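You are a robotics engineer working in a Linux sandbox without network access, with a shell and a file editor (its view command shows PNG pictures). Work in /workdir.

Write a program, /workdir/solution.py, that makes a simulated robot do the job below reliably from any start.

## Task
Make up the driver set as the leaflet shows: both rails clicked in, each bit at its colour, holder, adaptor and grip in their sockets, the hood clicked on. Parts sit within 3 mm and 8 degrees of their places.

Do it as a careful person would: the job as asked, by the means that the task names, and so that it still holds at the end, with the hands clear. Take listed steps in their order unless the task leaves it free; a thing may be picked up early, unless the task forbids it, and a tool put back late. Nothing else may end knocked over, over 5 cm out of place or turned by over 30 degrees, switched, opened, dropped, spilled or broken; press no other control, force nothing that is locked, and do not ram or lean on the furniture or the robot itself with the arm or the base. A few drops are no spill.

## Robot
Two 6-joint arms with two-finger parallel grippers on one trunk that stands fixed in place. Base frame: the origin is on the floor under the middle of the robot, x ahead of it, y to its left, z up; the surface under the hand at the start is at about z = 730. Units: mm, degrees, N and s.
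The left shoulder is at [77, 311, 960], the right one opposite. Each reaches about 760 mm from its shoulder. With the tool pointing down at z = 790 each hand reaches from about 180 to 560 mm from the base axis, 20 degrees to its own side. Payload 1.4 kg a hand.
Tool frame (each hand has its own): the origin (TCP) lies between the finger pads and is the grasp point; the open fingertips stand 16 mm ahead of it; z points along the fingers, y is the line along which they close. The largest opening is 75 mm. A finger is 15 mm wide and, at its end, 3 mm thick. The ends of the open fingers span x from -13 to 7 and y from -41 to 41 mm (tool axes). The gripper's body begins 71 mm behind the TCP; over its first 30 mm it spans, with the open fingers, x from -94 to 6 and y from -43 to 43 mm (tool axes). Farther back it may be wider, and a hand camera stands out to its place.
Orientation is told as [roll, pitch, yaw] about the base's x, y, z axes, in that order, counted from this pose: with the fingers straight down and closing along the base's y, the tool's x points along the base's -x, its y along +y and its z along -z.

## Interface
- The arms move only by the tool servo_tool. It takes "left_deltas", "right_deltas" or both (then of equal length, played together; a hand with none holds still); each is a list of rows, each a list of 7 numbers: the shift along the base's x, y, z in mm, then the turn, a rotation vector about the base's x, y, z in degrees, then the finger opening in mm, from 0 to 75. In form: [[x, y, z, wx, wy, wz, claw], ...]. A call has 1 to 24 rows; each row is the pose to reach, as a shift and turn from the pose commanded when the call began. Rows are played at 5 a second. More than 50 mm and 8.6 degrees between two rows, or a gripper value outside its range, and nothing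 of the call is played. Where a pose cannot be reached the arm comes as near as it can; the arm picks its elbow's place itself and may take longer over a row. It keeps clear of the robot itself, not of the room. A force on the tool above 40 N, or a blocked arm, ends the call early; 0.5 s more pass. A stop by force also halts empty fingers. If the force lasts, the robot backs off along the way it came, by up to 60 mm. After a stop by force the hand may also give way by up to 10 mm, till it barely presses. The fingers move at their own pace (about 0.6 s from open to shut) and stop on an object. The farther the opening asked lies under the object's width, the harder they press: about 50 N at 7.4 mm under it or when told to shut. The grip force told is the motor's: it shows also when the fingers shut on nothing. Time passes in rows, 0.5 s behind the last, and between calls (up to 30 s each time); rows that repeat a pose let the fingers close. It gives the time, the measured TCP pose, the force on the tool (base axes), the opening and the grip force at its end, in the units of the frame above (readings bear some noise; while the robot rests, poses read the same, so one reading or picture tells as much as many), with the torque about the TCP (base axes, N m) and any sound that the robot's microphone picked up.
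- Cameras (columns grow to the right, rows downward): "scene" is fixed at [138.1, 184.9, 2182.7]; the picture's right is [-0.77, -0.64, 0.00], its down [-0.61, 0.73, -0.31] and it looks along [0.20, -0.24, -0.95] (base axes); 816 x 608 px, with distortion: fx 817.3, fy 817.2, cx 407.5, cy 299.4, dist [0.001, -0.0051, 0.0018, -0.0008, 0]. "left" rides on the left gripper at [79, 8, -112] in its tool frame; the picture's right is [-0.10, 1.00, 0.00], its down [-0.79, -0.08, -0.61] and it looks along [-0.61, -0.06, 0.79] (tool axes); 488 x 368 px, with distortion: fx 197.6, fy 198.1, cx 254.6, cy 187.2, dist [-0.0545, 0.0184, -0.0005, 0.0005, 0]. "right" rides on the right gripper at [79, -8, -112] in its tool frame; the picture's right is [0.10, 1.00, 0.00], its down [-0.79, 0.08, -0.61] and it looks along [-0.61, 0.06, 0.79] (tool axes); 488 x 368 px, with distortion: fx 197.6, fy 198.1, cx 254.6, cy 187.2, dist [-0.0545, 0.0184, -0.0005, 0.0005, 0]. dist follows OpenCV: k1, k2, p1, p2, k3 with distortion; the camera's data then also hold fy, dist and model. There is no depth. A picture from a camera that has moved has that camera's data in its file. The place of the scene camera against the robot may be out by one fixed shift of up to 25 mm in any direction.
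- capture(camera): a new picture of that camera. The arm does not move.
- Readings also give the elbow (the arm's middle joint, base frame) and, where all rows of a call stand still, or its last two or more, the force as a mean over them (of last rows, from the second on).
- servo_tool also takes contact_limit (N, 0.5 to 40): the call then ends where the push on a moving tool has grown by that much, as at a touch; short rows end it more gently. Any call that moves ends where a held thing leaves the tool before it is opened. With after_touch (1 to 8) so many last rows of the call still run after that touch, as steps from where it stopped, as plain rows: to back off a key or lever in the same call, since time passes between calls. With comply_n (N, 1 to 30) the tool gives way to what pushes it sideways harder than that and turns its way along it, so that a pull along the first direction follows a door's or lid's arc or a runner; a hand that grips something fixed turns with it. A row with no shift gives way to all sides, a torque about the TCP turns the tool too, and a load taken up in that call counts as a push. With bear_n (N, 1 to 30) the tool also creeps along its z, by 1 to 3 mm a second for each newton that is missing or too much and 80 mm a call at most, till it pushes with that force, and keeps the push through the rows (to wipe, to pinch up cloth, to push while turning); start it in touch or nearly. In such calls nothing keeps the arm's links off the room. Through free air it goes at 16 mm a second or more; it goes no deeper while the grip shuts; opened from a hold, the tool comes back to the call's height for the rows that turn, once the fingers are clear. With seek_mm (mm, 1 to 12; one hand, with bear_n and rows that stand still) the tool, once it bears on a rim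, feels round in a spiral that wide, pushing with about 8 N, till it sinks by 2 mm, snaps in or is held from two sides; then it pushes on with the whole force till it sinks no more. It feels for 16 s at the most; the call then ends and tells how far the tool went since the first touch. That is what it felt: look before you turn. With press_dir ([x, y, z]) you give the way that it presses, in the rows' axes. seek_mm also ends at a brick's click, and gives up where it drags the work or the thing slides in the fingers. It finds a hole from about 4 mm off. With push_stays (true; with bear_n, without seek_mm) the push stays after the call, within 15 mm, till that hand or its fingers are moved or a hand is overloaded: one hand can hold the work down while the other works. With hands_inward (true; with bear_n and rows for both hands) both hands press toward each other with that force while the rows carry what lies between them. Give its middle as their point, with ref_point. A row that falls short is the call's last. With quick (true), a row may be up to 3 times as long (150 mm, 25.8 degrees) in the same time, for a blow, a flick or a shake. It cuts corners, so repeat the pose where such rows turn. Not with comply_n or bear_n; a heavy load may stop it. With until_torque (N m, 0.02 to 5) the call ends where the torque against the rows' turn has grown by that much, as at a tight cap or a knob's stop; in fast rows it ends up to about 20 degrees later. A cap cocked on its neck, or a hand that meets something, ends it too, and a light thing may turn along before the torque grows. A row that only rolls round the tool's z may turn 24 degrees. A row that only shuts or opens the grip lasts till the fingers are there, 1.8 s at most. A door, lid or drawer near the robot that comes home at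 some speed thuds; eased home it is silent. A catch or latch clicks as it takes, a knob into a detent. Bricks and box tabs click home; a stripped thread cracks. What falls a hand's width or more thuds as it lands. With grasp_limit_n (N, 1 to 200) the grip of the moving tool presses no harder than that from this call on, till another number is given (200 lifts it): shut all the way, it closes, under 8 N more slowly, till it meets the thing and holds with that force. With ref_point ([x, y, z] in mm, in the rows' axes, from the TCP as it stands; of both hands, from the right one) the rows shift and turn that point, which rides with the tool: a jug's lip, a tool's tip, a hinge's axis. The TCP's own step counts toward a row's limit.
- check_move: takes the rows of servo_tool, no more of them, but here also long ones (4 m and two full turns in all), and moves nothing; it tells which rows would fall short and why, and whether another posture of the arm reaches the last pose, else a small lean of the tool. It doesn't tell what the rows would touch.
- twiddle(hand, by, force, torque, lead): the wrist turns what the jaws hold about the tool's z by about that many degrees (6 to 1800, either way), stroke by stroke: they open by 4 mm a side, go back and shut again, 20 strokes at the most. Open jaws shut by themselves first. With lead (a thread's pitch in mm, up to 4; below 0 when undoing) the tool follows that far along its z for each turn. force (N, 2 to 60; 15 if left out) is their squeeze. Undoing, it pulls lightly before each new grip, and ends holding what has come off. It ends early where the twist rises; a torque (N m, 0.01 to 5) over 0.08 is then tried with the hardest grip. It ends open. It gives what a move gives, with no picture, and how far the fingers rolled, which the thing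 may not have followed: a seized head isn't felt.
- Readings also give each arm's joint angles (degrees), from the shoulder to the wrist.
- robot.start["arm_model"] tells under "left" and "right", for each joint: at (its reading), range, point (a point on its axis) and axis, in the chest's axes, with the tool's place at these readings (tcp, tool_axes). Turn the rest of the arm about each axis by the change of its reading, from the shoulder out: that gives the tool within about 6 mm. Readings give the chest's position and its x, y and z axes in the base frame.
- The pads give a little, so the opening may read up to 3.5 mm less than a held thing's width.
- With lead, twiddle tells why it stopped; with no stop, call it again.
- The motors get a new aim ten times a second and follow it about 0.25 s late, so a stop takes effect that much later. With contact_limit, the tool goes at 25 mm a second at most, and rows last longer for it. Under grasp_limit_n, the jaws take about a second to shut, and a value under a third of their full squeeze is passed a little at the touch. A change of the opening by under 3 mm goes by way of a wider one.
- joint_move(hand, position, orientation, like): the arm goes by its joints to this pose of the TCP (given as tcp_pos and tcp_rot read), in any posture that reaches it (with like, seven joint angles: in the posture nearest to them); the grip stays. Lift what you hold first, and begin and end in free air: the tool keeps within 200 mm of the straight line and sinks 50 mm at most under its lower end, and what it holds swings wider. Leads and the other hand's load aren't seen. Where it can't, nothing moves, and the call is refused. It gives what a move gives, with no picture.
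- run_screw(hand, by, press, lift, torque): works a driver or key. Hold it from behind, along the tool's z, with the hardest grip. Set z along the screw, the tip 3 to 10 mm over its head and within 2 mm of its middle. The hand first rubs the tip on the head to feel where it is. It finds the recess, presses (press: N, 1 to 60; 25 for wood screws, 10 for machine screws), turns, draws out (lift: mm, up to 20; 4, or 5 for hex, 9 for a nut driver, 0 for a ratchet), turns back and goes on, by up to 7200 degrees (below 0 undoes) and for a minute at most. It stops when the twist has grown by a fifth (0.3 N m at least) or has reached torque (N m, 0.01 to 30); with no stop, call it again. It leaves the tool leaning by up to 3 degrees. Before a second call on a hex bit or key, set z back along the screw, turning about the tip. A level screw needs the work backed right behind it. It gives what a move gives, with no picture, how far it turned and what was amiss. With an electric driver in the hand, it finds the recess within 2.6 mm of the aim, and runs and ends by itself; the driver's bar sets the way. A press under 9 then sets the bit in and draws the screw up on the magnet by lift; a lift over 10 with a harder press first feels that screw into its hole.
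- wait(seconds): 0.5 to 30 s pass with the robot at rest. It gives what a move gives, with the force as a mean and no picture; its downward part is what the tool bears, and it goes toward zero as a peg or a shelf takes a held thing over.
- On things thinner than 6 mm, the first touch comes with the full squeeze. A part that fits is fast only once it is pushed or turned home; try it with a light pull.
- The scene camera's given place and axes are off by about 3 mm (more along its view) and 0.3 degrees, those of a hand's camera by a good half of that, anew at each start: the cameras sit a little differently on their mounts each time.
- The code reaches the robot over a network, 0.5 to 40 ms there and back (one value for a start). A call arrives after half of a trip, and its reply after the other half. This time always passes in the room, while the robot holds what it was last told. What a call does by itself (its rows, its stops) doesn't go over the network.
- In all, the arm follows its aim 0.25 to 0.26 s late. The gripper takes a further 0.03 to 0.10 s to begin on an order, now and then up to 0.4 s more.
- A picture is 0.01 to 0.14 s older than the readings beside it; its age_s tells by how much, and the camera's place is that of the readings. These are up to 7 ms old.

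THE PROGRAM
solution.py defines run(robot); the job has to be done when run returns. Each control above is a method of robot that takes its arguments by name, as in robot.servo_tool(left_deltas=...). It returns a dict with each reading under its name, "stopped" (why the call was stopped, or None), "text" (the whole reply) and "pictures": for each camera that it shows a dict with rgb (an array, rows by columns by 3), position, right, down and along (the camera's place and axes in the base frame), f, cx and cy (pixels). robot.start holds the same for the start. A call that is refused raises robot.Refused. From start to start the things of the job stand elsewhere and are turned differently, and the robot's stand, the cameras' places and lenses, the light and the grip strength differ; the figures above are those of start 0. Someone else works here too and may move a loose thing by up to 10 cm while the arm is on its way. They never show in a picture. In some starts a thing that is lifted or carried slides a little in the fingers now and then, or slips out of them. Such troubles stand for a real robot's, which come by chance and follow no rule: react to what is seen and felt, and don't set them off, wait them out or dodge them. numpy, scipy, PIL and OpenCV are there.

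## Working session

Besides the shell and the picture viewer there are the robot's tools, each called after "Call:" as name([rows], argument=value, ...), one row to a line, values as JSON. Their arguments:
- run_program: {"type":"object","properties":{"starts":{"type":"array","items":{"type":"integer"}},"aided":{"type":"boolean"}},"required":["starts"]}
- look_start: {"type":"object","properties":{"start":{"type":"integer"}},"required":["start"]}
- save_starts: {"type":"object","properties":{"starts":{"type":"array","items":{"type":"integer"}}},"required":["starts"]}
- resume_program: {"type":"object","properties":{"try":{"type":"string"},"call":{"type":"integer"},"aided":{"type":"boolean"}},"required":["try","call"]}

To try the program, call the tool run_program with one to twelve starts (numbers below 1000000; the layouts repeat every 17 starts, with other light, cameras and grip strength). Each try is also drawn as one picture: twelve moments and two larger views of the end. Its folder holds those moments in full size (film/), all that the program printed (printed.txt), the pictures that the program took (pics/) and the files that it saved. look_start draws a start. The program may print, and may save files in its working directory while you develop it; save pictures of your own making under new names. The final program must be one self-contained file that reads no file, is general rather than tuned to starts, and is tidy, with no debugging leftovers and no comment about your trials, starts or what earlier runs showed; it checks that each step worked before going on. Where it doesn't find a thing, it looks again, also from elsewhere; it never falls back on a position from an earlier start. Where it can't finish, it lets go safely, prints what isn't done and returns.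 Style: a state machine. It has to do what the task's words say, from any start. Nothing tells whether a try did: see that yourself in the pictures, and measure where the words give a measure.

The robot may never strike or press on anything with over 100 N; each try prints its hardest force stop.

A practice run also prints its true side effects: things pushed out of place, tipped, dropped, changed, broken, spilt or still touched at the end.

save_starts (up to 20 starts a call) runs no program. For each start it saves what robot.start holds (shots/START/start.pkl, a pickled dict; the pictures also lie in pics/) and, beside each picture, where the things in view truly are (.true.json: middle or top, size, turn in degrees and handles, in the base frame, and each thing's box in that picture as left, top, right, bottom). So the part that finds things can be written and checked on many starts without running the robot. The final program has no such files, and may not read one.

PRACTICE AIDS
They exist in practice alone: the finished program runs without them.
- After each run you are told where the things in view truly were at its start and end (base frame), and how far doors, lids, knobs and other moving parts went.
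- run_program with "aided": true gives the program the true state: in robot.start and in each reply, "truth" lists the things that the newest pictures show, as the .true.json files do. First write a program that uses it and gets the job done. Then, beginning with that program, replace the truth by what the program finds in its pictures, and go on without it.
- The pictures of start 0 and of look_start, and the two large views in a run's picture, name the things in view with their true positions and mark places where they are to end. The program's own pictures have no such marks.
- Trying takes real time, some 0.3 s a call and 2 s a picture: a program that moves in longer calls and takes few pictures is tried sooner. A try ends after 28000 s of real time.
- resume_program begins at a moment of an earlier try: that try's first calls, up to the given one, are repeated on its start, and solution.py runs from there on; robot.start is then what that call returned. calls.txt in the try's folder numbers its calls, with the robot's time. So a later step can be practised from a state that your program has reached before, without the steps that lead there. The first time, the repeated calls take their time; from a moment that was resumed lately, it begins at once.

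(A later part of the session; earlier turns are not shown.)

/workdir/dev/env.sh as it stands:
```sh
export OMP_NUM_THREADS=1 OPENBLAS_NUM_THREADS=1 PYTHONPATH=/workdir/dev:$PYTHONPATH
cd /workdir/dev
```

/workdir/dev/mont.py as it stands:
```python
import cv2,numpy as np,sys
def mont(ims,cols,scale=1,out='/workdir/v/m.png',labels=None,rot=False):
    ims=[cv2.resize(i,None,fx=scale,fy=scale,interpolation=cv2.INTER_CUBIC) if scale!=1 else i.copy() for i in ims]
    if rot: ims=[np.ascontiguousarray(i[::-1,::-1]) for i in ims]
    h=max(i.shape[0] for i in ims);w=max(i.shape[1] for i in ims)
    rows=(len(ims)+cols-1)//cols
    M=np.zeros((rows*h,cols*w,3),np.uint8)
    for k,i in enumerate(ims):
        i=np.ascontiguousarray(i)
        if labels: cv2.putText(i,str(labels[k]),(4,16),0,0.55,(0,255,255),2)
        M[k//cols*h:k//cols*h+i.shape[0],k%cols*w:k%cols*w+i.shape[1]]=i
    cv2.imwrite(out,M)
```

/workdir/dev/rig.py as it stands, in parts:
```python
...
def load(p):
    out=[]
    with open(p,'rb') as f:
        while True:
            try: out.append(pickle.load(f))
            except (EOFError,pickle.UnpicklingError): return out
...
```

```bash
. /workdir/dev/env.sh; cat > t57.py <<'E'
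from lib import *
from rig import load
C=load(f'/workdir/runs/{sys.argv[1]}/calls.pkl');side=sys.argv[4]
for n in range(int(sys.argv[2]),int(sys.argv[3])):
    c=C[n];o=c[2];rows=c[1].get(side+'_deltas')
    print(n,c[0][:7],len(rows) if rows else '',np.array(rows[-1][:3]).round() if rows else '',o.get(side+'_tcp_pos'),o.get(side+'_contact_force'),o.get(side+'_joint angles'),o.get('heard',''))
E
python3 t57.py 024_start12 49 57 left;python3 t57.py 024_start1 31 39 right; python3 ds.py 024_start12 '[47,49,57]' 1.3 3; cp /workdir/v/a.png /tmp/a1.png; python3 ds.py 024_start1 '[29,31,39]' 1.3 3; python3 -c "
import cv2,numpy as np
cv2.imwrite('/workdir/v/a.png',np.vstack([cv2.imread('/tmp/a1.png'),cv2.imread('/workdir/v/a.png')]))"
```

```text
49 capture   None None None 
50 servo_t 4 [0. 2. 0.] [681.8, 109.5, 772.8] [-0.7, -0.9, -0.3] [21.0, 65.4, 0.0, 69.6, -2.3, 90.6, -84.0] 
51 servo_t 4 [-24.   7. -51.] [680.7, 110.2, 764.8] [-4.7, 1.7, 6.5] [21.0, 66.3, 0.0, 69.6, -2.9, 90.5, -84.1] 
52 servo_t 3 [-1.  1. -5.] [682.0, 109.5, 764.4] [-6.3, 2.7, 7.0] [21.0, 66.6, 0.0, 69.6, -3.6, 90.6, -84.2] 
53 servo_t 24 [-47. -49.  24.] [628.7, 73.5, 752.2] [6.4, -2.4, 0.0] [27.6, 62.3, 0.0, 81.2, -9.0, 97.0, -78.5] 
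54 servo_t 23 [-44. -40.   1.] [582.6, 25.6, 751.8] [3.9, -2.4, -0.4] [34.9, 59.5, 0.0, 86.8, -11.1, 101.2, -73.9] 
55 servo_t 1 [17. -4. 13.] [583.4, 26.6, 752.5] [0.8, -0.5, 1.1] [34.8, 59.5, 0.0, 86.8, -11.2, 101.3, -73.9] 
56 servo_t 13 [-10.   2. 115.] [571.1, 31.1, 860.8] [-1.2, 0.7, -0.8] [35.1, 42.8, 0.0, 89.8, 2.4, 101.2, -73.1] 
31 capture   None None None 
32 servo_t 4 [-2.  2.  0.] [639.4, -50.1, 781.2] [-3.2, -2.4, 0.3] [19.1, 62.1, 0.0, 69.6, 8.1, 89.1, 87.1] 
33 servo_t 5 [-22. -10. -49.] [638.1, -51.3, 773.5] [-1.6, -1.0, 6.4] [19.1, 62.9, 0.0, 69.6, 7.8, 89.2, 87.1] 
34 servo_t 3 [-1. -1. -2.] [638.5, -51.1, 773.2] [-7.4, -3.1, 8.8] [19.1, 63.0, 0.0, 69.6, 7.5, 89.2, 87.1] 
35 servo_t 24 [-45.  48.  24.] [599.6, -10.8, 776.6] [6.5, 1.0, 1.5] [25.6, 57.3, 0.0, 81.3, 0.3, 95.6, 93.5] 
36 servo_t 23 [-44.  41.   0.] [557.1, 32.8, 777.3] [4.8, 1.2, 0.8] [32.6, 54.1, 0.0, 88.1, -3.4, 100.3, 98.7] 
37 servo_t 1 [30.  4. 26.] [558.4, 31.4, 778.3] [0.3, 0.0, 0.3] [32.5, 54.1, 0.0, 88.2, -3.6, 100.6, 98.7] 
38 servo_t 12 [-8. -5. 97.] [549.1, 27.9, 867.8] [1.2, -0.1, -0.7] [32.8, 41.3, 0.0, 88.9, 8.0, 101.2, 99.1] 
```

View /workdir/v/a.png

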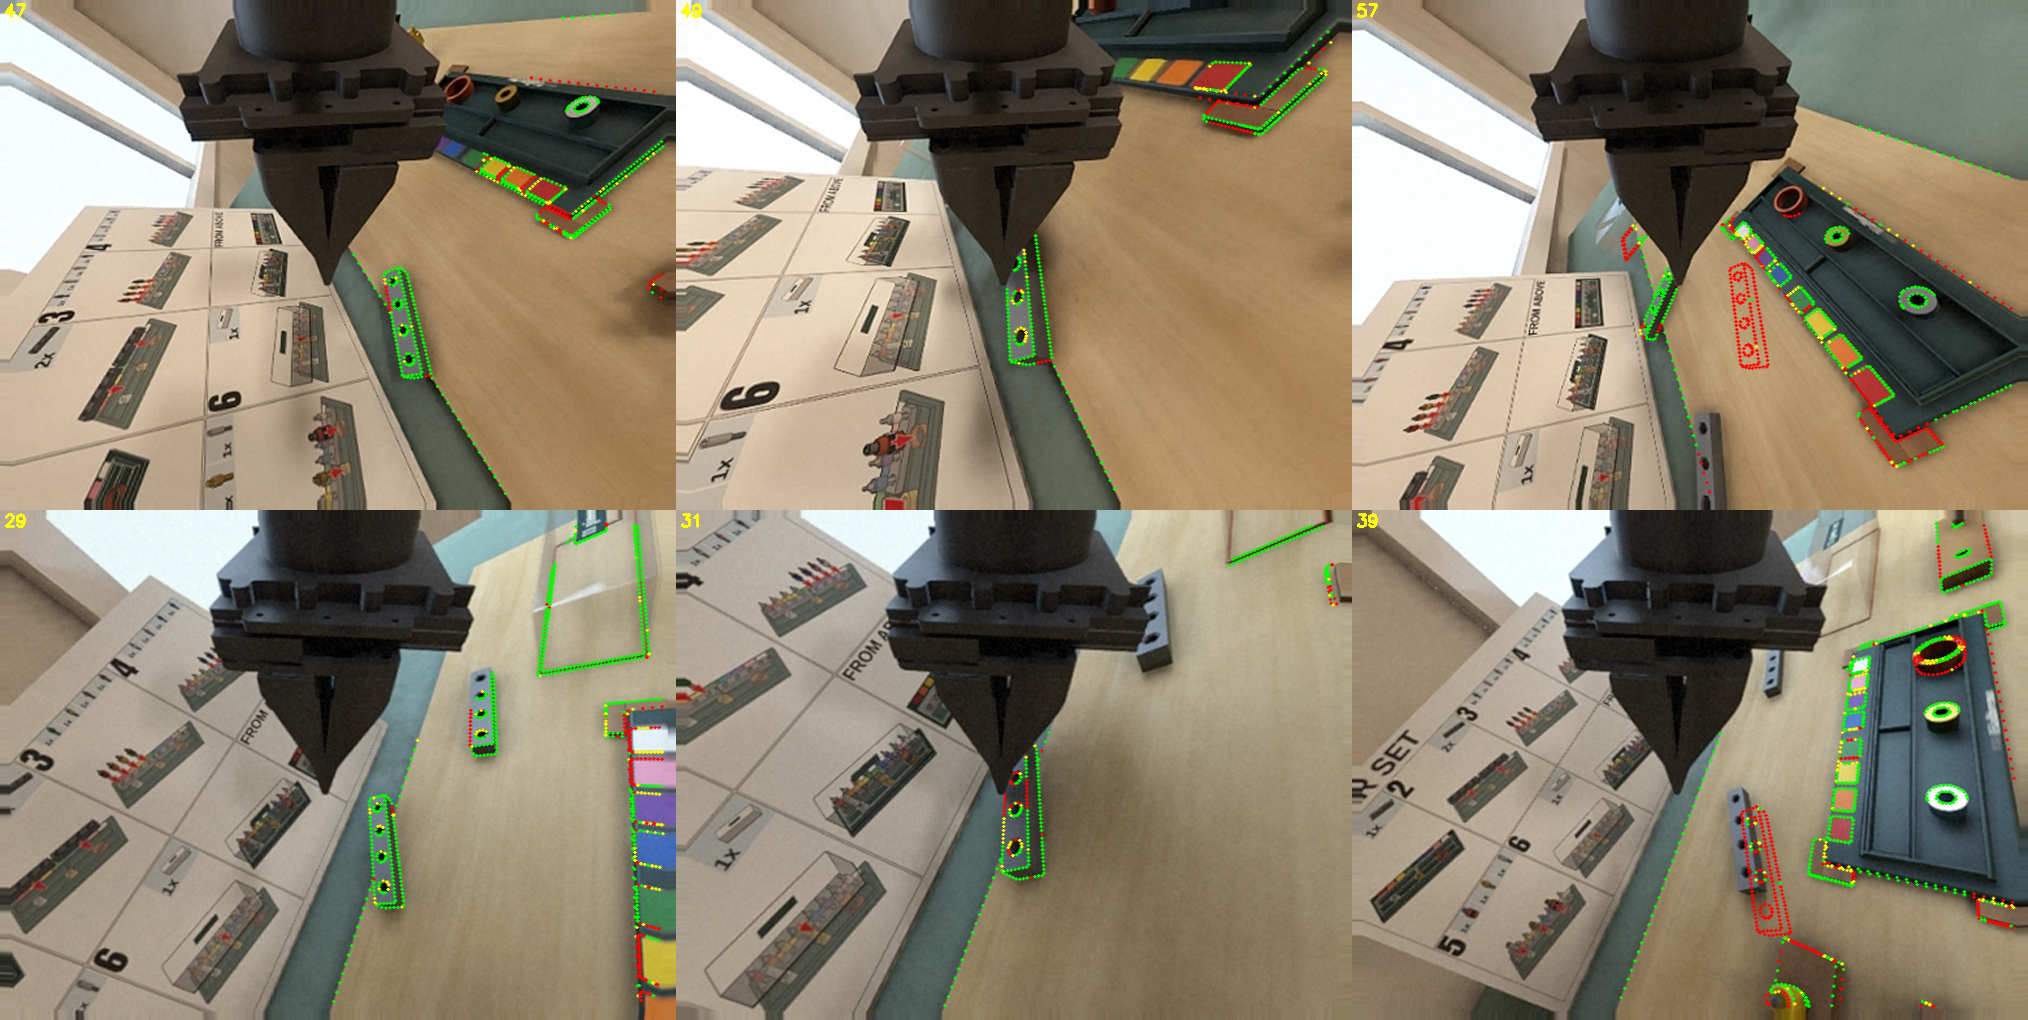

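```bash
cd /workdir; wc -l src/*.py; cat dev/limit.txt; ls; ls tries 2>/dev/null | tail -20
```

```text
     1 src/05_dev.py
    94 src/10_geom.py
   104 src/20_solid.py
   116 src/25_parts.py
   298 src/30_vision.py
    99 src/32_relief.py
   218 src/34_kinds.py
   269 src/36_finder.py
    82 src/40_chain.py
   249 src/50_arm.py
   234 src/60_bench.py
   163 src/70_plan.py
   103 src/80_hands.py
   393 src/90_job.py
  2423 total
dict(setbacks=4,calls=120,real=1500)
build.py
dev
pics
runs
shots
solution.py
src
src_v016
src_v021
src_v022
src_v023
start0
v
```

```bash
cd /workdir; cat src/90_job.py
```

```text
# ---------------------------------------------------------------------------------------------
# The job, as a state machine: each state is a method that returns the next state.
# ---------------------------------------------------------------------------------------------

State = enum.Enum("State", "LOCATE CHOOSE SURVEY FIND EXAMINE APPROACH DRAW_IN GRASP CARRY LINE_UP SLIP_IN "
                           "CLICK_IN BACK_OFF SET_DOWN LET_GO RECOVER INSPECT FINISH DONE")

SURVEY = [(10, 230), (140, 80), (140, -100), (-20, -140), (110, -290), (-60, -320)]     # points on the board
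TOUR = [(x, y) for x in (-140, 10, 160) for y in range(-420, 421, 140)]
GRASP_WEIGHTS = np.diag([0.7, 0.7, 0.7, 0.25, 0.25, 0.15])                  # how much each kind of error matters
HOVER = 3.0                                                                 # over a rim, while lining up
PROBES = [(0.3, 0), (1.6, 0), (-1.1, 0), (0.3, 0), (0.3, 1.2), (0.3, -1.2), (3, 0), (-2.6, 0)]     # along the pads, across
MOST_TRIES, MOST_STATES = 16, 450
GRACE = 20                                  # states for putting a part down and getting clear, when giving up
PRESENT, SEATED = 0.2, 2.8                  # how plainly a part has to show in its seat, and how near to it


class Job:
    def __init__(self, robot):
        self.robot, self.bench = robot, Bench()
        self.hands = Hands(robot, self.bench)
        self.parts, self.hood = self.bench.parts, self.bench.parts[-1]
        self.part = self.arm = self.grasp_row = self.stroke = self.way = None
        self.final = self.inspected = self.in_seat = False
        self.probe = self.states = 0
        self.sights = collections.deque()   # what is still to be looked at: point, height, roll

    def run(self):
        state, grace = State.LOCATE, GRACE
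        while state is not State.DONE and grace > 0:
            self.states += 1
            grace -= self.giving_up
            log(state.name, self.part and self.part.name, self.arm and self.arm.side)  #D
            try:
                state = getattr(self, state.name.lower())()
            except (Setback, self.robot.Refused) as trouble:
                log("SETBACK", trouble)  #D
                state = State.RECOVER
            if halt(): break  #D
        undone = [part.name for part in self.parts if not part.seated]
        print("Not in place: " + ", ".join(undone) if undone else "The set is made up.")

    @property
    def giving_up(self):
        return self.states > MOST_STATES or any(part.tries > MOST_TRIES and not part.seated for part in self.parts)

    def planner(self):
        return Planner(self.bench, self.hands.arms, self.part)

    def locate(self):
        """Finds the board from afar, by whichever camera shows it."""
        for camera in ("scene", "left", "right") * 2:
            if self.bench.locate(View(self.robot.capture(camera=camera)["pictures"][camera])):
                self.sights.extend((self.bench.on_board(x, y), 105, 0) for x, y in SURVEY)
                return State.CHOOSE
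        return State.DONE

    def choose(self):
        """Takes up the next part in the leaflet's order, once it is known where everything is."""
        waiting = [part for part in self.parts if not part.seated]
        if not waiting or self.giving_up:
            return State.FINISH
        if self.sights:
            return State.SURVEY
        lost = [part for part in waiting if not part.found and not part.searches]
        self.part = self.bench.sought = (lost + waiting)[0]
        if not self.part.found:
            return State.FIND
        if isinstance(self.part, Rail) and self.part.unread:
            return State.EXAMINE
        return State.INSPECT if self.part is self.hood and not self.inspected else State.APPROACH

    def survey(self):
        """Looks at the next stretch of the bench from near by."""
        self.hands.look_at(*self.sights.popleft())
        if self.part is not None and self.part.found:
            self.sights.clear()
            self.part.searches = 0
        return State.CHOOSE

    def find(self):
        """Plans a search for the part: where it was last, around there, and then all over the table."""
        part, bench = self.part, self.bench
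        last = part.lost_at if part.frame is None else part.centre
        points = [bench.on_board(x, y) for x, y in SURVEY + TOUR]
        if last is not None:
            last = np.r_[last[:2], bench.top]
            points = [last + turn(EZ * 90 * k) @ (55, 55, 0) * (k > 0) for k in range(5)] + sorted(
                points[len(SURVEY):], key=lambda point: length(point - last))
        height, roll = ((100, 15), (95, -65), (125, -20), (95, 65))[part.finds % 4]
        self.sights.extend((point, height, roll) for point in points)
        part.tries += 1 + 4 * (part.searches > 0)
        part.searches, part.finds = part.searches + 1, part.finds + 1
        return State.SURVEY

    def examine(self):
        """Looks at a rail whose holes have not shown from several sides, to tell which way up it lies."""
        rail = self.part
        for roll in (0, 65, -65):
            if rail.found and rail.unread:
                self.hands.look_at(rail.centre, 90, roll)
        return State.APPROACH if rail.found else State.CHOOSE

    def approach(self):
        """Brings a hand over the part and makes sure that it is still there and can be taken as planned."""
        part = self.part
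        part.tries += 1
        planner = self.planner()
        self.stroke = planner.stroke()
        if self.stroke is not None:
            return State.DRAW_IN
        choice = planner.pick()
        if choice is None:
            part.found = False
            return State.CHOOSE
        self.arm, self.grasp_row = choice
        tool, width, _, self.final, _ = self.grasp_row
        planned = part.frame
        log("  pick", self.arm.side, describe(part.frame @ tool), self.final, self.arm.solve(part.frame @ tool)[1])  #D
        self.hands.travel(self.arm, opened(planned @ tool, PICK_GAP), width + 2 * PICK_GAP)
        self.bench.look(self.arm)
        if not part.found or length(step_between(planned, part.frame)) > 14:
            return State.CHOOSE
        lifted = shifted(part.frame, EZ)[None]
        free = np.isfinite(self.planner().costs(self.arm, lifted, Grasps([self.grasp_row]), PICK_GAP)).all()
        return State.GRASP if free else State.CHOOSE

    def draw_in(self):
        """Draws a part that lies far off nearer, with the shut fingers on its top."""
        self.arm, tool, shift = self.stroke
        arm, part, planned = self.arm, self.part, self.part.frame
        log("  stroke", arm.side, describe(part.frame @ tool), shift, arm.solve(part.frame @ tool)[1])  #D

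        def goal():
            return shifted(part.frame @ tool, 4 * EZ)

        self.hands.travel(arm, goal(), 0)
        self.bench.look(arm)
        if part.found and length(step_between(planned, part.frame)) < 14:
            part.strokes += 1
            self.hands.descend(arm, goal())
            self.hands.align(arm, goal, np.zeros(3), GRASP_WEIGHTS, 0.7, 2)
            self.hands.feel_floor(arm, (part.frame @ tool)[:3, 3] + shift)
            arm.relax()
            part.rivals = [(frame, False, 0) for frame in (shifted(part.frame, shift), part.frame)]
            part.frame = part.rivals[0][0]
            self.hands.rise(arm)
            self.bench.look(arm)
        return State.CHOOSE

    def grasp(self):
        """Shuts the jaws on the part and lifts it."""
        arm, part, (tool, width, *_) = self.arm, self.part, self.grasp_row
        part.misses.append((arm.side, tool))

        def goal(back=0.0):
            ready = opened(part.frame @ tool, PICK_GAP)
            return shifted(ready, back * upward(ready))

        points = hand_at(goal()[None], [arm.claw])[0]
        on_floor = (points[:, 2] - self.bench.ground.under(points)).min() < 1.5
        stand_off = RUN_IN * abs(goal()[2, 1]) * on_floor       # sloping jaws come to the floor short of the part
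        self.hands.descend(arm, goal(stand_off))
        if self.hands.align(arm, lambda: goal(stand_off), np.zeros(3), GRASP_WEIGHTS, 0.5, 3) > 3:
            raise Setback("the hand did not get to the part")
        closing = step_between(goal(), part.frame @ tool)
        if on_floor:
            self.hands.feel_floor(arm, goal()[:3, 3] - 0.6 * closing[:3] * (1, 1, 0))
        if length(closing) > 2:
            arm.press(arm.true[:3, 3], closing, FLOOR_PUSH * on_floor, width)
        arm.set_claw(0)
        if on_floor:
            off, along = arm.true[:3, 3] - (part.frame @ tool)[:3, 3], unit(np.cross(arm.true[:3, 1], EZ))
            part.frame = shifted(part.frame, off - along * (along @ off))
        self.check_kind()
        part.frame = part.anchor = part.squared(inverse(arm.true) @ part.frame)
        part.set_held(True)
        part.askew, arm.load, self.probe = False, part, 0
        log("  shut", arm.opening, part.frame[:3, 3])  #D
        self.check_load()
        self.hands.rise(arm)
        self.check_load()
        self.bench.look(arm)
        part.misses.pop()
        return State.CARRY

    def check_kind(self):
        """Tells from the width between the jaws whether they have the part, and which way round."""
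        arm, part = self.arm, self.part
        if isinstance(part, Rail):
            part.turn_right(lambda frame: abs(part.breadth(inverse(arm.true) @ frame) - arm.opening - 1) < 1)
        elif part.lead_in and arm.opening > part.width - 0.95 and not part.refuted_at(part.centre):
            part.refuted.append(part.centre)
            for peg in self.bench.lying():
                peg.found = peg.seated or not peg.lead_in or (peg.keyed and peg is not part)
            raise Setback("the jaws have something wider")

    def check_load(self):
        arm, part = self.arm, self.arm.load
        if arm.opening < part.breadth(part.frame) - 6:
            part.lost_at, part.frame, arm.load = arm.true[:3, 3], None, None
            part.found = part.keyed = False
            part.set_held(False)
            raise Setback("the jaws are empty")

    def carry(self):
        """Takes the part over its seat, or over a place where it can be taken anew."""
        arm, part = self.arm, self.part
        self.way = self.planner().delivery(arm, self.final and not self.giving_up)
        if self.way is None:
            raise Setback("there is no room for the part")
        planned = part.frame
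        log("  way", self.way.cost, "seat" if self.way.rest is None else carry(inverse(self.bench.board.frame), self.way.rest[:3, 3]), describe(self.way.release @ inverse(planned)), arm.solve(self.way.release @ inverse(planned))[1])  #D
        self.hands.travel(arm, self.way.release @ inverse(planned))
        self.check_load()
        placed = self.bench.look(arm)
        if length(step_between(planned, part.frame)) > 3.5:
            return State.CARRY
        if self.way.rest is not None:
            return State.SET_DOWN
        if not placed:
            raise Setback("the picture does not show the case")
        self.hands.descend(arm, self.over_rim(HOVER + 1))
        return State.LINE_UP

    def seat(self):
        """Where the held part is aimed: at its seat, or a little beside it once it has missed."""
        along, across = PROBES[self.probe]
        heading = turn(EZ * azimuth(self.arm.true[:, 1]))
        return shifted(self.bench.nearest_seat(self.part, self.way.release), heading @ (across, along, 0))

    def to_go(self):
        """The step from where the held part is to its seat."""
        return step_between(self.arm.true @ self.part.frame, self.seat())

    def slant(self):
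        """The way up from the seat along the arc on which the shoulder lowers the part, for each mm of height."""
        swing = self.arm.swing(self.seat()[:3, 3])
        return swing / swing[2]

    def over_rim(self, height=HOVER):
        return shifted(self.seat(), EZ * self.part.entry + self.slant() * height) @ inverse(self.part.frame)

    def line_up(self):
        """Brings the part's foot just over the rim of its place and dips it in."""
        arm, part = self.arm, self.part
        weights = np.diag(part.weights)
        weights[:2, 2] = -part.weights[:2] * self.slant()[:2]
        if self.hands.align(arm, self.over_rim, part.frame[:3, 3], weights, 0.22, 3) > 2.5:
            raise Setback("the part did not get over its place")
        arm.heard = ""
        arm.dip(self.seat()[:3, 3], -self.to_go()[2] - part.entry + 2.5)
        log("  dip ->", -self.to_go())  #D
        return State.SLIP_IN if isinstance(part, Peg) else State.CLICK_IN

    def push(self, down, force, twist=0.0):
        """Pushes the held part down its seat's axis and tells how high over the seat it is then."""
        arm, part, step = self.arm, self.part, self.to_go().clip(-0.8, 0.8)
        step[2], step[5] = -down, step[5] if isinstance(part, Block) else twist
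        arm.press((arm.true @ part.frame)[:3, 3], step, force)
        self.check_load()
        self.bench.look(arm, survey=False)
        log("  push", down, force, twist, "->", -self.to_go(), arm.force, arm.heard)  #D
        return -self.to_go()[2]

    def slip_in(self):
        """Lets a round part into its hole; a six-sided foot that sticks at the start is twisted till it drops."""
        part = self.part
        height = self.push(5, 2)
        twists = self.planner().twists(self.arm) if part.lead_in else []
        while part.entry - 1 > height > part.entry / 2:
            before, height = height, self.push(min(height, 6), 3)
            while height > max(before - 2.5, part.entry / 2):
                if not twists:
                    return State.BACK_OFF
                height = self.push(2, 3, twists.pop(0))
        if height > part.entry / 2:
            return State.BACK_OFF
        for force in (3, 6):
            if height > 1.5:
                height = self.push(height + 0.5, force)
        self.in_seat = True
        return State.LET_GO

    def click_in(self):
        """Presses a rail or the hood ever harder till it clicks, rocking it if it doesn't."""
        arm, part = self.arm, self.part
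        height = self.push(-self.to_go()[2] + 0.5, 2)
        if height > 3.5 and "snap" not in arm.heard:
            height = self.push(2, 3)
        for force, along in ((6, 0), (10, 0), (15, 0), (21, 0), (27, 0), (20, 0.15), (20, -0.15), (30, 0)):
            if "snap" in arm.heard or height > 3.5:
                break
            arm.press(carry(arm.true @ part.frame, (along * part.size[0], 0, 0)), np.zeros(6), force)
            log("  press", force, along, arm.force, arm.heard)  #D
        self.in_seat = "snap" in arm.heard
        return State.LET_GO if self.in_seat else State.BACK_OFF

    def back_off(self):
        """Lifts a part that did not go in, to try a little beside. When all of that fails it is taken anew."""
        arm = self.arm
        arm.relax()
        arm.move([shifted(arm.true, EZ * max(self.to_go()[2] + self.part.entry + HOVER + 1, 3))], CREEPING)
        self.check_load()
        self.probe = (self.probe + 1) % len(PROBES)
        if not self.probe:
            self.final = False
            raise Setback("the part does not go in")
        return State.LINE_UP if self.probe % 3 else State.CARRY

    def set_down(self):
        """Stands the part on open ground, from where it is taken anew."""
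        arm, part = self.arm, self.part

        def goal():
            return shifted(self.way.release, 1.5 * EZ) @ inverse(part.frame)

        self.hands.descend(arm, goal())
        self.hands.align(arm, goal, part.frame[:3, 3], np.diag([0.2, 0.2, 0.3, 0.6, 0.6, 0.1]), 0.4, 2)
        low = carry(arm.true @ part.frame, part.shape.cloud)[:, 2].min() - self.bench.ground.under(self.way.rest[:3, 3])
        arm.press(arm.true[:3, 3], (0, 0, -low - 0.5, 0, 0, 0), 1)
        return State.LET_GO

    def let_go(self):
        """Opens the jaws, draws the hand back and looks whether the part has stayed."""
        arm, part = self.arm, self.part
        arm.relax()
        frame, claw = arm.true @ part.frame, part.breadth(part.frame) + 2 * LEAVE_GAP
        part.seated = part.found = self.in_seat
        part.frame = frame if part.seated else pose(np.r_[frame[:2, 3], self.way.rest[2, 3]], self.way.rest[:3, :3])
        part.set_held(False)
        part.misses, part.rivals, arm.load, self.in_seat = [], [(part.frame, False, 0)], None, False
        if isinstance(part, Rail):
            part.clues = [(part.frame[:3, 2], 0.5)]
        arm.set_claw(claw)
        if abs(arm.true[2, 1]) > 0.7:       # the lower finger slides out level from under a part that tips
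            arm.move([shifted(arm.true, 14 * unit(upward(arm.true) * (1, 1, 0)))], CREEPING)
        self.hands.rise(arm)
        if self.bench.look(arm) and part.seated and isinstance(part, Peg):
            for told in self.bench.check_seats(arm, [part]).values():
                if told[0] < PRESENT or length(told[1:]) > SEATED:
                    return State.INSPECT
        return State.CHOOSE

    def recover(self):
        """Gets the hands back into free air after a setback, and finds out whether the part is still held."""
        if self.part is not None and not self.sights:
            self.part.tries += 1
        for arm in self.hands.arms:
            if arm.adrift:
                arm.reset_aim(shifted(arm.true, 3 * EZ))
            if arm.load is not None:
                arm.set_claw(0)
                self.check_load()
            elif not arm.parked and self.part is not None:
                arm.set_claw(max(arm.claw, self.part.width + 2 * LEAVE_GAP))
            self.hands.rise(arm)
        if self.arm is None or self.arm.load is None:
            return State.CHOOSE
        self.final = self.final and self.part.tries % 4 != 0
        self.bench.look(self.arm)
        return State.CARRY

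    def inspect(self):
        """Looks the set over from three places. What is missing or stands proud has to be done again."""
        pegs = [part for part in self.parts if isinstance(part, Peg)]
        verdicts = collections.defaultdict(list)
        for y in (60, 0, -60):
            arm = self.hands.look_at(self.bench.on_board(0, y), 95)
            for part, told in self.bench.check_seats(arm, [peg for peg in pegs if peg.seated]).items() if arm else []:
                verdicts[part].append(told)
        for part, told in verdicts.items():
            shows, *off = np.median(told, axis=0)
            part.found = shows > PRESENT
            part.seated = part.found and length(off) < SEATED
            part.frame = shifted(part.frame, off)
        self.inspected = all(part.seated for part in pegs)
        return State.CHOOSE

    def finish(self):
        """Leaves both hands empty and clear of the bench."""
        for arm in self.hands.arms:
            self.hands.park(arm)
        return State.DONE


def run(robot):
    robot = wrap(robot)  #D
    Job(robot).run()
    finish()  #D
def describe(T): return "l%d t%d" % (np.degrees(np.arctan2(-T[2, 0], -T[2, 2])), np.degrees(np.arcsin(T[2, 1])))  #D
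```

```bash
cd /workdir; cat src/70_plan.py src/80_hands.py
```

```text
# ---------------------------------------------------------------------------------------------
# Planning: which hand takes a part how, and where it is put down if it has to be taken anew.
# ---------------------------------------------------------------------------------------------

PICK_GAP, LEAVE_GAP = 6.5, 3.5              # how far each finger stands off a part
DETOUR, DEAD_END = 6.0, 200.0               # the cost of putting a part down, and of not getting on from there
DRAWING = 4.0                               # the cost of drawing a part nearer
NEAREST_FLOOR = 290.0                       # nothing is put down nearer to the robot than this

Way = collections.namedtuple("Way", "cost arm grasp release rest")     # rest is None if it ends in the seat


class Planner:
    """Plans for one part among the things as they stand now."""

    def __init__(self, bench, arms, part):
        self.bench, self.arms, self.part = bench, arms, part
        self.relief = bench.relief(without=part)

    def costs(self, arm, frames, grasps, gap):
        """How awkward it is to hold the part at each frame (rows) by each grasp (columns)."""
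        tools = frames[:, None] @ grasps.tools
        out = np.full(tools.shape[:2], np.inf)
        rows, columns = np.nonzero(tools[..., 2, 2] < -0.35)
        tools = tools[rows, columns]
        room = arm.solve(tools)[1] if len(tools) else np.zeros(0)
        rows, columns, tools, room = (values[room > 0] for values in (rows, columns, tools, room))
        lean = np.degrees(np.arctan2(-tools[:, 2, 0], -tools[:, 2, 2]))
        cost = 5 * (1 - room / 42).clip(0) ** 2 + 8 * (1 - room / 13).clip(0) ** 2 + ((lean - 18) / 28) ** 2
        for some in np.array_split(np.arange(len(tools)), len(tools) // 3000 + 1):
            points = hand_at(opened(tools[some], gap), np.minimum(grasps.widths[columns[some]] + 2 * gap, WIDE_OPEN))
            free = ~self.relief.touches(points, HAND_GRADES).any(1)
            some, near = some[free], self.relief.touches(points[free], HAND_GRADES + 1).sum(1)
            out[rows[some], columns[some]] = cost[some] + 0.5 * np.sqrt(near)
        return out

    def seat_costs(self, arm, grasps):
        """The seats (rows) by each grasp. A foot whose turn is not known needs room to be twisted."""
        seats = self.bench.seat_of(self.part) @ self.part.seats()
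        out = np.full((len(seats), len(grasps.rows)), np.inf)
        if grasps.final.any():
            out[:, grasps.final] = self.costs(arm, seats, grasps.only(grasps.final), LEAVE_GAP)
        if self.part.lead_in and not self.part.keyed:
            out = 0.6 * out + 0.4 * np.maximum(np.roll(out, 1, 0), np.roll(out, -1, 0))
        return out

    def floors(self, rest):
        """Level poses on open ground at which the part has room to rest like this."""
        outline = carry(rest, self.part.shape.cloud)[:, :2]
        low, high = outline.min(0) - 8, outline.max(0) + 8
        spots = lattice(range(-170, 171, 34), range(-340, 341, 40), [0])
        spots[spots[:, 0] < BOARD_X[0], 2] = -BOARD_THICK
        frames = self.bench.board.frame @ level_poses(spots, range(0, 360, 30))
        patch = lattice(*(np.linspace(a, b, int((b - a) / 5) + 2) for a, b in zip(low, high)), [0])
        rise = self.relief.under(carry_each(frames, patch)) - frames[:, 2:3, 3]
        frames = frames[(np.abs(rise) < 1).all(1) & (frames[:, 0, 3] > NEAREST_FLOOR)]
        central = self.bench.on_board(0, 0) * (0.8, 0.5, 1)
        return frames[np.argsort(np.linalg.norm(frames[:, :3, 3] - central, axis=1), kind="stable")[:420]]

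    def detours(self, firsts, stages, regrasps):
        """Poses to let the part go at, how it rests then, and for each arm's grasps the cost of all that follows."""
        floors = [self.floors(rest) for rest, _ in stages]
        rests, releases = (np.concatenate([floor @ stage[k] for floor, stage in zip(floors, stages)]) for k in (0, 1))
        releases = shifted(releases, EZ)
        extra = DETOUR + 4 * np.abs(rests - releases)[:, :3, :3].max((1, 2))
        plain = self.part.grasps.only(self.part.grasps.plain)
        takes = {arm: self.costs(arm, rests, plain, PICK_GAP) + plain.costs for arm in self.arms}
        puts = {arm: self.costs(arm, releases, plain, LEAVE_GAP) for arm in self.arms if regrasps > 1}
        ahead = {arm: self.seat_costs(arm, plain).min(0) for arm in self.arms}
        for _ in range(regrasps):
            left = extra + np.min([(takes[arm] + ahead[arm]).min(1, initial=DEAD_END) for arm in self.arms], axis=0)
            ahead = {arm: np.minimum(ahead[arm], (puts[arm] + left[:, None]).min(0)) for arm in puts}
        return releases, rests, {arm: self.costs(arm, releases, grasps, LEAVE_GAP) + left[:, None]
                                 for arm, grasps in firsts.items()}

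    def best_way(self, firsts, spent, stages):
        """The cheapest way into the seat that begins with one of these grasps."""
        best, level = None, [stage for stage in stages if stage[0][2, 2] > 0.9] or stages
        for regrasps, good_enough in ((0, DETOUR + 5), (1, 2 * DETOUR + 14), (3, 0)):
            if regrasps:
                releases, rests, tables = self.detours(firsts, level if regrasps == 1 else stages, regrasps)
            else:
                releases = self.bench.seat_of(self.part) @ self.part.seats()
                rests, tables = [None] * len(releases), {arm: self.seat_costs(arm, firsts[arm]) for arm in firsts}
            for arm, table in tables.items():
                total = table + spent[arm]
                if total.min(initial=np.inf) < (best.cost if best else np.inf):
                    row, column = np.unravel_index(total.argmin(), total.shape)
                    best = Way(total.min(), arm, column, releases[row], rests[row])
            if best and best.cost < good_enough:
                break
        return best

    def pick(self):
        """The arm and the grasp with which to take the part from where it rests, if there are any."""
        grasps, choices, firsts, spent = self.part.grasps, {}, {}, {}
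        for arm in self.arms:
            cost = self.costs(arm, self.part.frame[None], grasps, PICK_GAP)[0] + grasps.costs + arm.parked * 0.7
            for side, tool in self.part.misses:
                cost += 3 * (side == arm.side) * (np.abs(grasps.tools - tool)[:, :3, :3].max((1, 2)) < 0.25)
            chosen = np.isfinite(cost) & (np.argsort(np.argsort(cost)) < 200)
            if chosen.any():
                choices[arm], spent[arm] = grasps.only(chosen).rows, cost[chosen]
                firsts[arm] = Grasps(self.part.held_by(row[0], row[3]) for row in choices[arm])
        way = self.best_way(firsts, spent, self.part.stages()) if firsts else None
        self.way = way  #D
        return way and (way.arm, choices[way.arm][way.grasp])

    def pick_costs(self, frames):
        """How awkward it is at best to take the part from each of these poses."""
        grasps = self.part.grasps
        return np.min([(self.costs(arm, frames, grasps, PICK_GAP) + grasps.costs).min(1) for arm in self.arms], axis=0)

    def stroke(self):
        """How shut fingers draw a rail to where it is far easier to take: arm, pose on the rail and shift."""
        part, best = self.part, None
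        if not isinstance(part, Rail) or part.askew:
            return None
        bar = self.pick_costs(part.frame[None])[0] - DRAWING * (1 + part.strokes)
        skin = carry(part.frame, part.shape.skin)

        def is_level(shift):
            under = self.relief.under(np.vstack([part.centre, skin]) + np.linspace(0, shift, 40)[:, None])
            return np.abs(np.r_[under[:, 0], under.max()] - skin[:, 2].min()).max() < 2

        shifts = lattice((0, -7, -14, -25, -45, -70, -95), (0, 20, -20, 45, -45, 90, -90, 150, -150, 220, -220), [0])
        shifts = np.array(list(filter(is_level, shifts)) if bar > 2 else [])
        if not len(shifts):
            return None
        paths = shifted(np.tile(part.frame, (5, len(shifts), 1, 1)), np.linspace(0 * shifts, shifts, 5))
        ahead = self.pick_costs(paths[-1]) + np.linalg.norm(shifts, axis=1) / 70
        for arm, lean, roll in itertools.product(self.arms, (30, 38, 46, 54), (90, -90)):
            heading = azimuth(part.centre - arm.chain.shoulder)
            axes, top = tool_axes(heading, lean, roll), np.r_[part.centre[:2], skin[:, 2].max()]
            tool = pose(top + 2 * turn(EZ * heading) @ EX - axes @ (0, -np.sign(axes[2, 1]) * TIP_THICK, TIP), axes)
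            touch = Grasps([(inverse(part.frame) @ tool, 0.0, 0.0, False, False)])
            on_the_way = self.costs(arm, np.concatenate(paths), touch, 0.0).reshape(5, -1).max(0)
            total = ahead + 0.3 * on_the_way + (lean / 60) ** 2
            if total.min() < bar:
                bar, best = total.min(), (arm, touch.tools[0], shifts[total.argmin()])
        return best

    def delivery(self, arm, final):
        """Where to take the part that this arm holds. If all else fails, it is laid down as it hangs."""
        part, hanging = self.part, pose(axes=(arm.true @ self.part.frame)[:3, :3])
        firsts = {arm: Grasps([(inverse(part.frame), part.breadth(part.frame), 0.0, final, False)])}
        hand = hand_at(hanging @ firsts[arm].tools, [arm.opening + 2 * LEAVE_GAP])[0] - 4 * EZ
        hanging[2, 3] = -np.vstack([hand, carry(hanging, part.shape.cloud)])[:, 2].min()
        return (self.best_way(firsts, {arm: 0.0}, part.stages())
                or self.best_way(firsts, {arm: 0.0}, [(hanging, hanging)]))

    def twists(self, arm):
        """Steps by which the held part can be twisted in its hole: first the way with more room, then back."""
        frame, angles = arm.true @ self.part.frame, np.arange(8, 57, 8)
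        grasp = Grasps([(inverse(self.part.frame), self.part.width, 0.0, True, False)])
        rooms = []
        for sense in (1, -1):
            frames = frame @ level_poses([(0, 0, 0)], sense * angles)
            rooms.append((int(np.cumprod(np.isfinite(self.costs(arm, frames, grasp, 0.0)[:, 0])).sum()), sense))
        (less, _), (more, sense) = sorted(rooms)
        return [8 * sense] * more + [-8 * sense] * (more + min(less, 7 - more))


# ---------------------------------------------------------------------------------------------
# Moves over the bench. One hand works at a time; the other waits at its own side.
# ---------------------------------------------------------------------------------------------

LEVEL = 80.0                                # over the board: higher than any part stands
FLOOR_PUSH = 4.0                            # keeps a fingertip on the floor
RUN_IN = 18.0                               # the last stretch to a grasp, which runs between the pads


class Hands:
    def __init__(self, robot, bench):
        self.bench = bench
        self.arms = [Arm(robot, "left"), Arm(robot, "right")]

    def lack(self, arm, tools):
        """How much higher the hand would have to be at each pose to pass over everything with its load."""
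        points = hand_at(tools, [WIDE_OPEN if arm.load is None else arm.opening])
        if arm.load is not None:
            points = np.concatenate([points, carry_each(tools @ arm.load.frame, arm.load.shape.cloud)], axis=1)
        ground = self.bench.ground
        floor = np.maximum(ground.grades[(3, *ground.cells(points))], self.bench.top + LEVEL)
        return (floor - points[..., 2]).max(1).clip(0)

    def way_out(self, arm, tool):
        """The poses by which a hand leaves this one for free air, if it isn't there yet."""
        if self.lack(arm, tool[None])[0] < 8:
            return [tool]
        clear = shifted(tool, RUN_IN * (upward(tool) if arm.load is None else EZ))
        return [clear, shifted(clear, EZ * self.lack(arm, clear[None])[0])]

    def rise(self, arm):
        way = self.way_out(arm, arm.true)
        if len(way) > 1:
            arm.move(way, RISING)

    def descend(self, arm, tool):
        clear, over = (self.way_out(arm, tool) * 2)[:2]
        arm.move([shifted(clear, EZ * max(over[2, 3] - clear[2, 3] - 14, 0)), clear, tool], SINKING)

    def travel(self, arm, tool, claw=None):
        """Takes a hand through free air to above this pose."""
        for other in self.arms:
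            if other is not arm:
                self.park(other)
        self.cross(arm, self.way_out(arm, tool)[-1], claw)

    def cross(self, arm, goal, claw):
        self.rise(arm)
        first, last = arm.solve(np.array([arm.true, goal]))[0]
        between = np.linspace(first, last, int(np.abs(last - first).max() / 10) + 3)
        frames = shifted(arm.chain.forward(between), arm.sag.shift)
        lack = self.lack(arm, frames)
        lack = np.maximum(lack[1:-1], 0.6 * np.maximum(lack[2:], lack[:-2]))
        arm.move(list(shifted(frames[1:-1], np.outer(lack, EZ))) + [goal], CROSSING, claw)

    def park(self, arm):
        if not arm.parked:
            heading = np.copysign(30, arm.chain.shoulder[1])
            place = arm.chain.shoulder * (1, 1, 0) + turn(EZ * heading) @ (270, 0, self.bench.top + 210)
            self.cross(arm, pose(place, tool_axes(heading, 0)), None if arm.load else WIDE_OPEN)
            arm.parked = True

    def look_at(self, point, height=105.0, roll=0.0):
        """Looks at a point with the hand that does so best, from as steep as can be. Tells which it was."""
        options = []
        for arm, lean, beyond in itertools.product(self.arms, (12, 22, 32, 42), (25, -15, -60, -110)):
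            heading = azimuth(point - arm.chain.shoulder)
            axes = tool_axes(heading, lean, roll)
            tool = pose(point + axes[:, 2] * height / axes[2, 2] + turn(EZ * heading) @ EX * beyond, axes)
            cost = lean - 0.4 * beyond + 6 * arm.parked + length(point - arm.chain.shoulder) / 15
            options.append((cost + 20 * max(25 - arm.solve(self.way_out(arm, tool)[-1])[1], 0), arm, tool))
        _, arm, tool = min(options, key=lambda option: option[0])
        self.travel(arm, tool, WIDE_OPEN)
        if not arm.calibrated:
            self.bench.calibrate(arm)
        return arm if self.bench.look(arm) else None

    @staticmethod
    def feel_floor(arm, place):
        """Lowers the hand till a fingertip bears on the floor, and slides it along there to this place."""
        for _ in range(5):
            height = arm.true[2, 3]
            arm.press(arm.true[:3, 3], (0, 0, min(place[2] - height - 1, -2.5), 0, 0, 0), FLOOR_PUSH)
            log("  floor", arm.true[2, 3] - height, arm.true[2, 3] - place[2], arm.force)  #D
            if arm.true[2, 3] > height - 1.5:
                break
        slide = (place - arm.true[:3, 3])[:2]
        if length(slide) > 2:
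            arm.press(arm.true[:3, 3], np.r_[slide, 0, 0, 0, 0], FLOOR_PUSH)

    def align(self, arm, goal, point, weights, near, looks):
        """Looks and trims till a point of the tool is where the goal has it. Tells how far off it may still be."""
        for _ in range(looks):
            self.bench.look(arm, survey=False)
            tip, wish = carry(arm.true, point), step_between(arm.true, goal())
            wish[:3] = carry(goal(), point) - tip
            log("  align", wish, length(weights @ wish))  #D
            left = arm.trim(tip, wish, weights, near)
            if length(weights @ wish) < 5 * near:
                break
        return left
```

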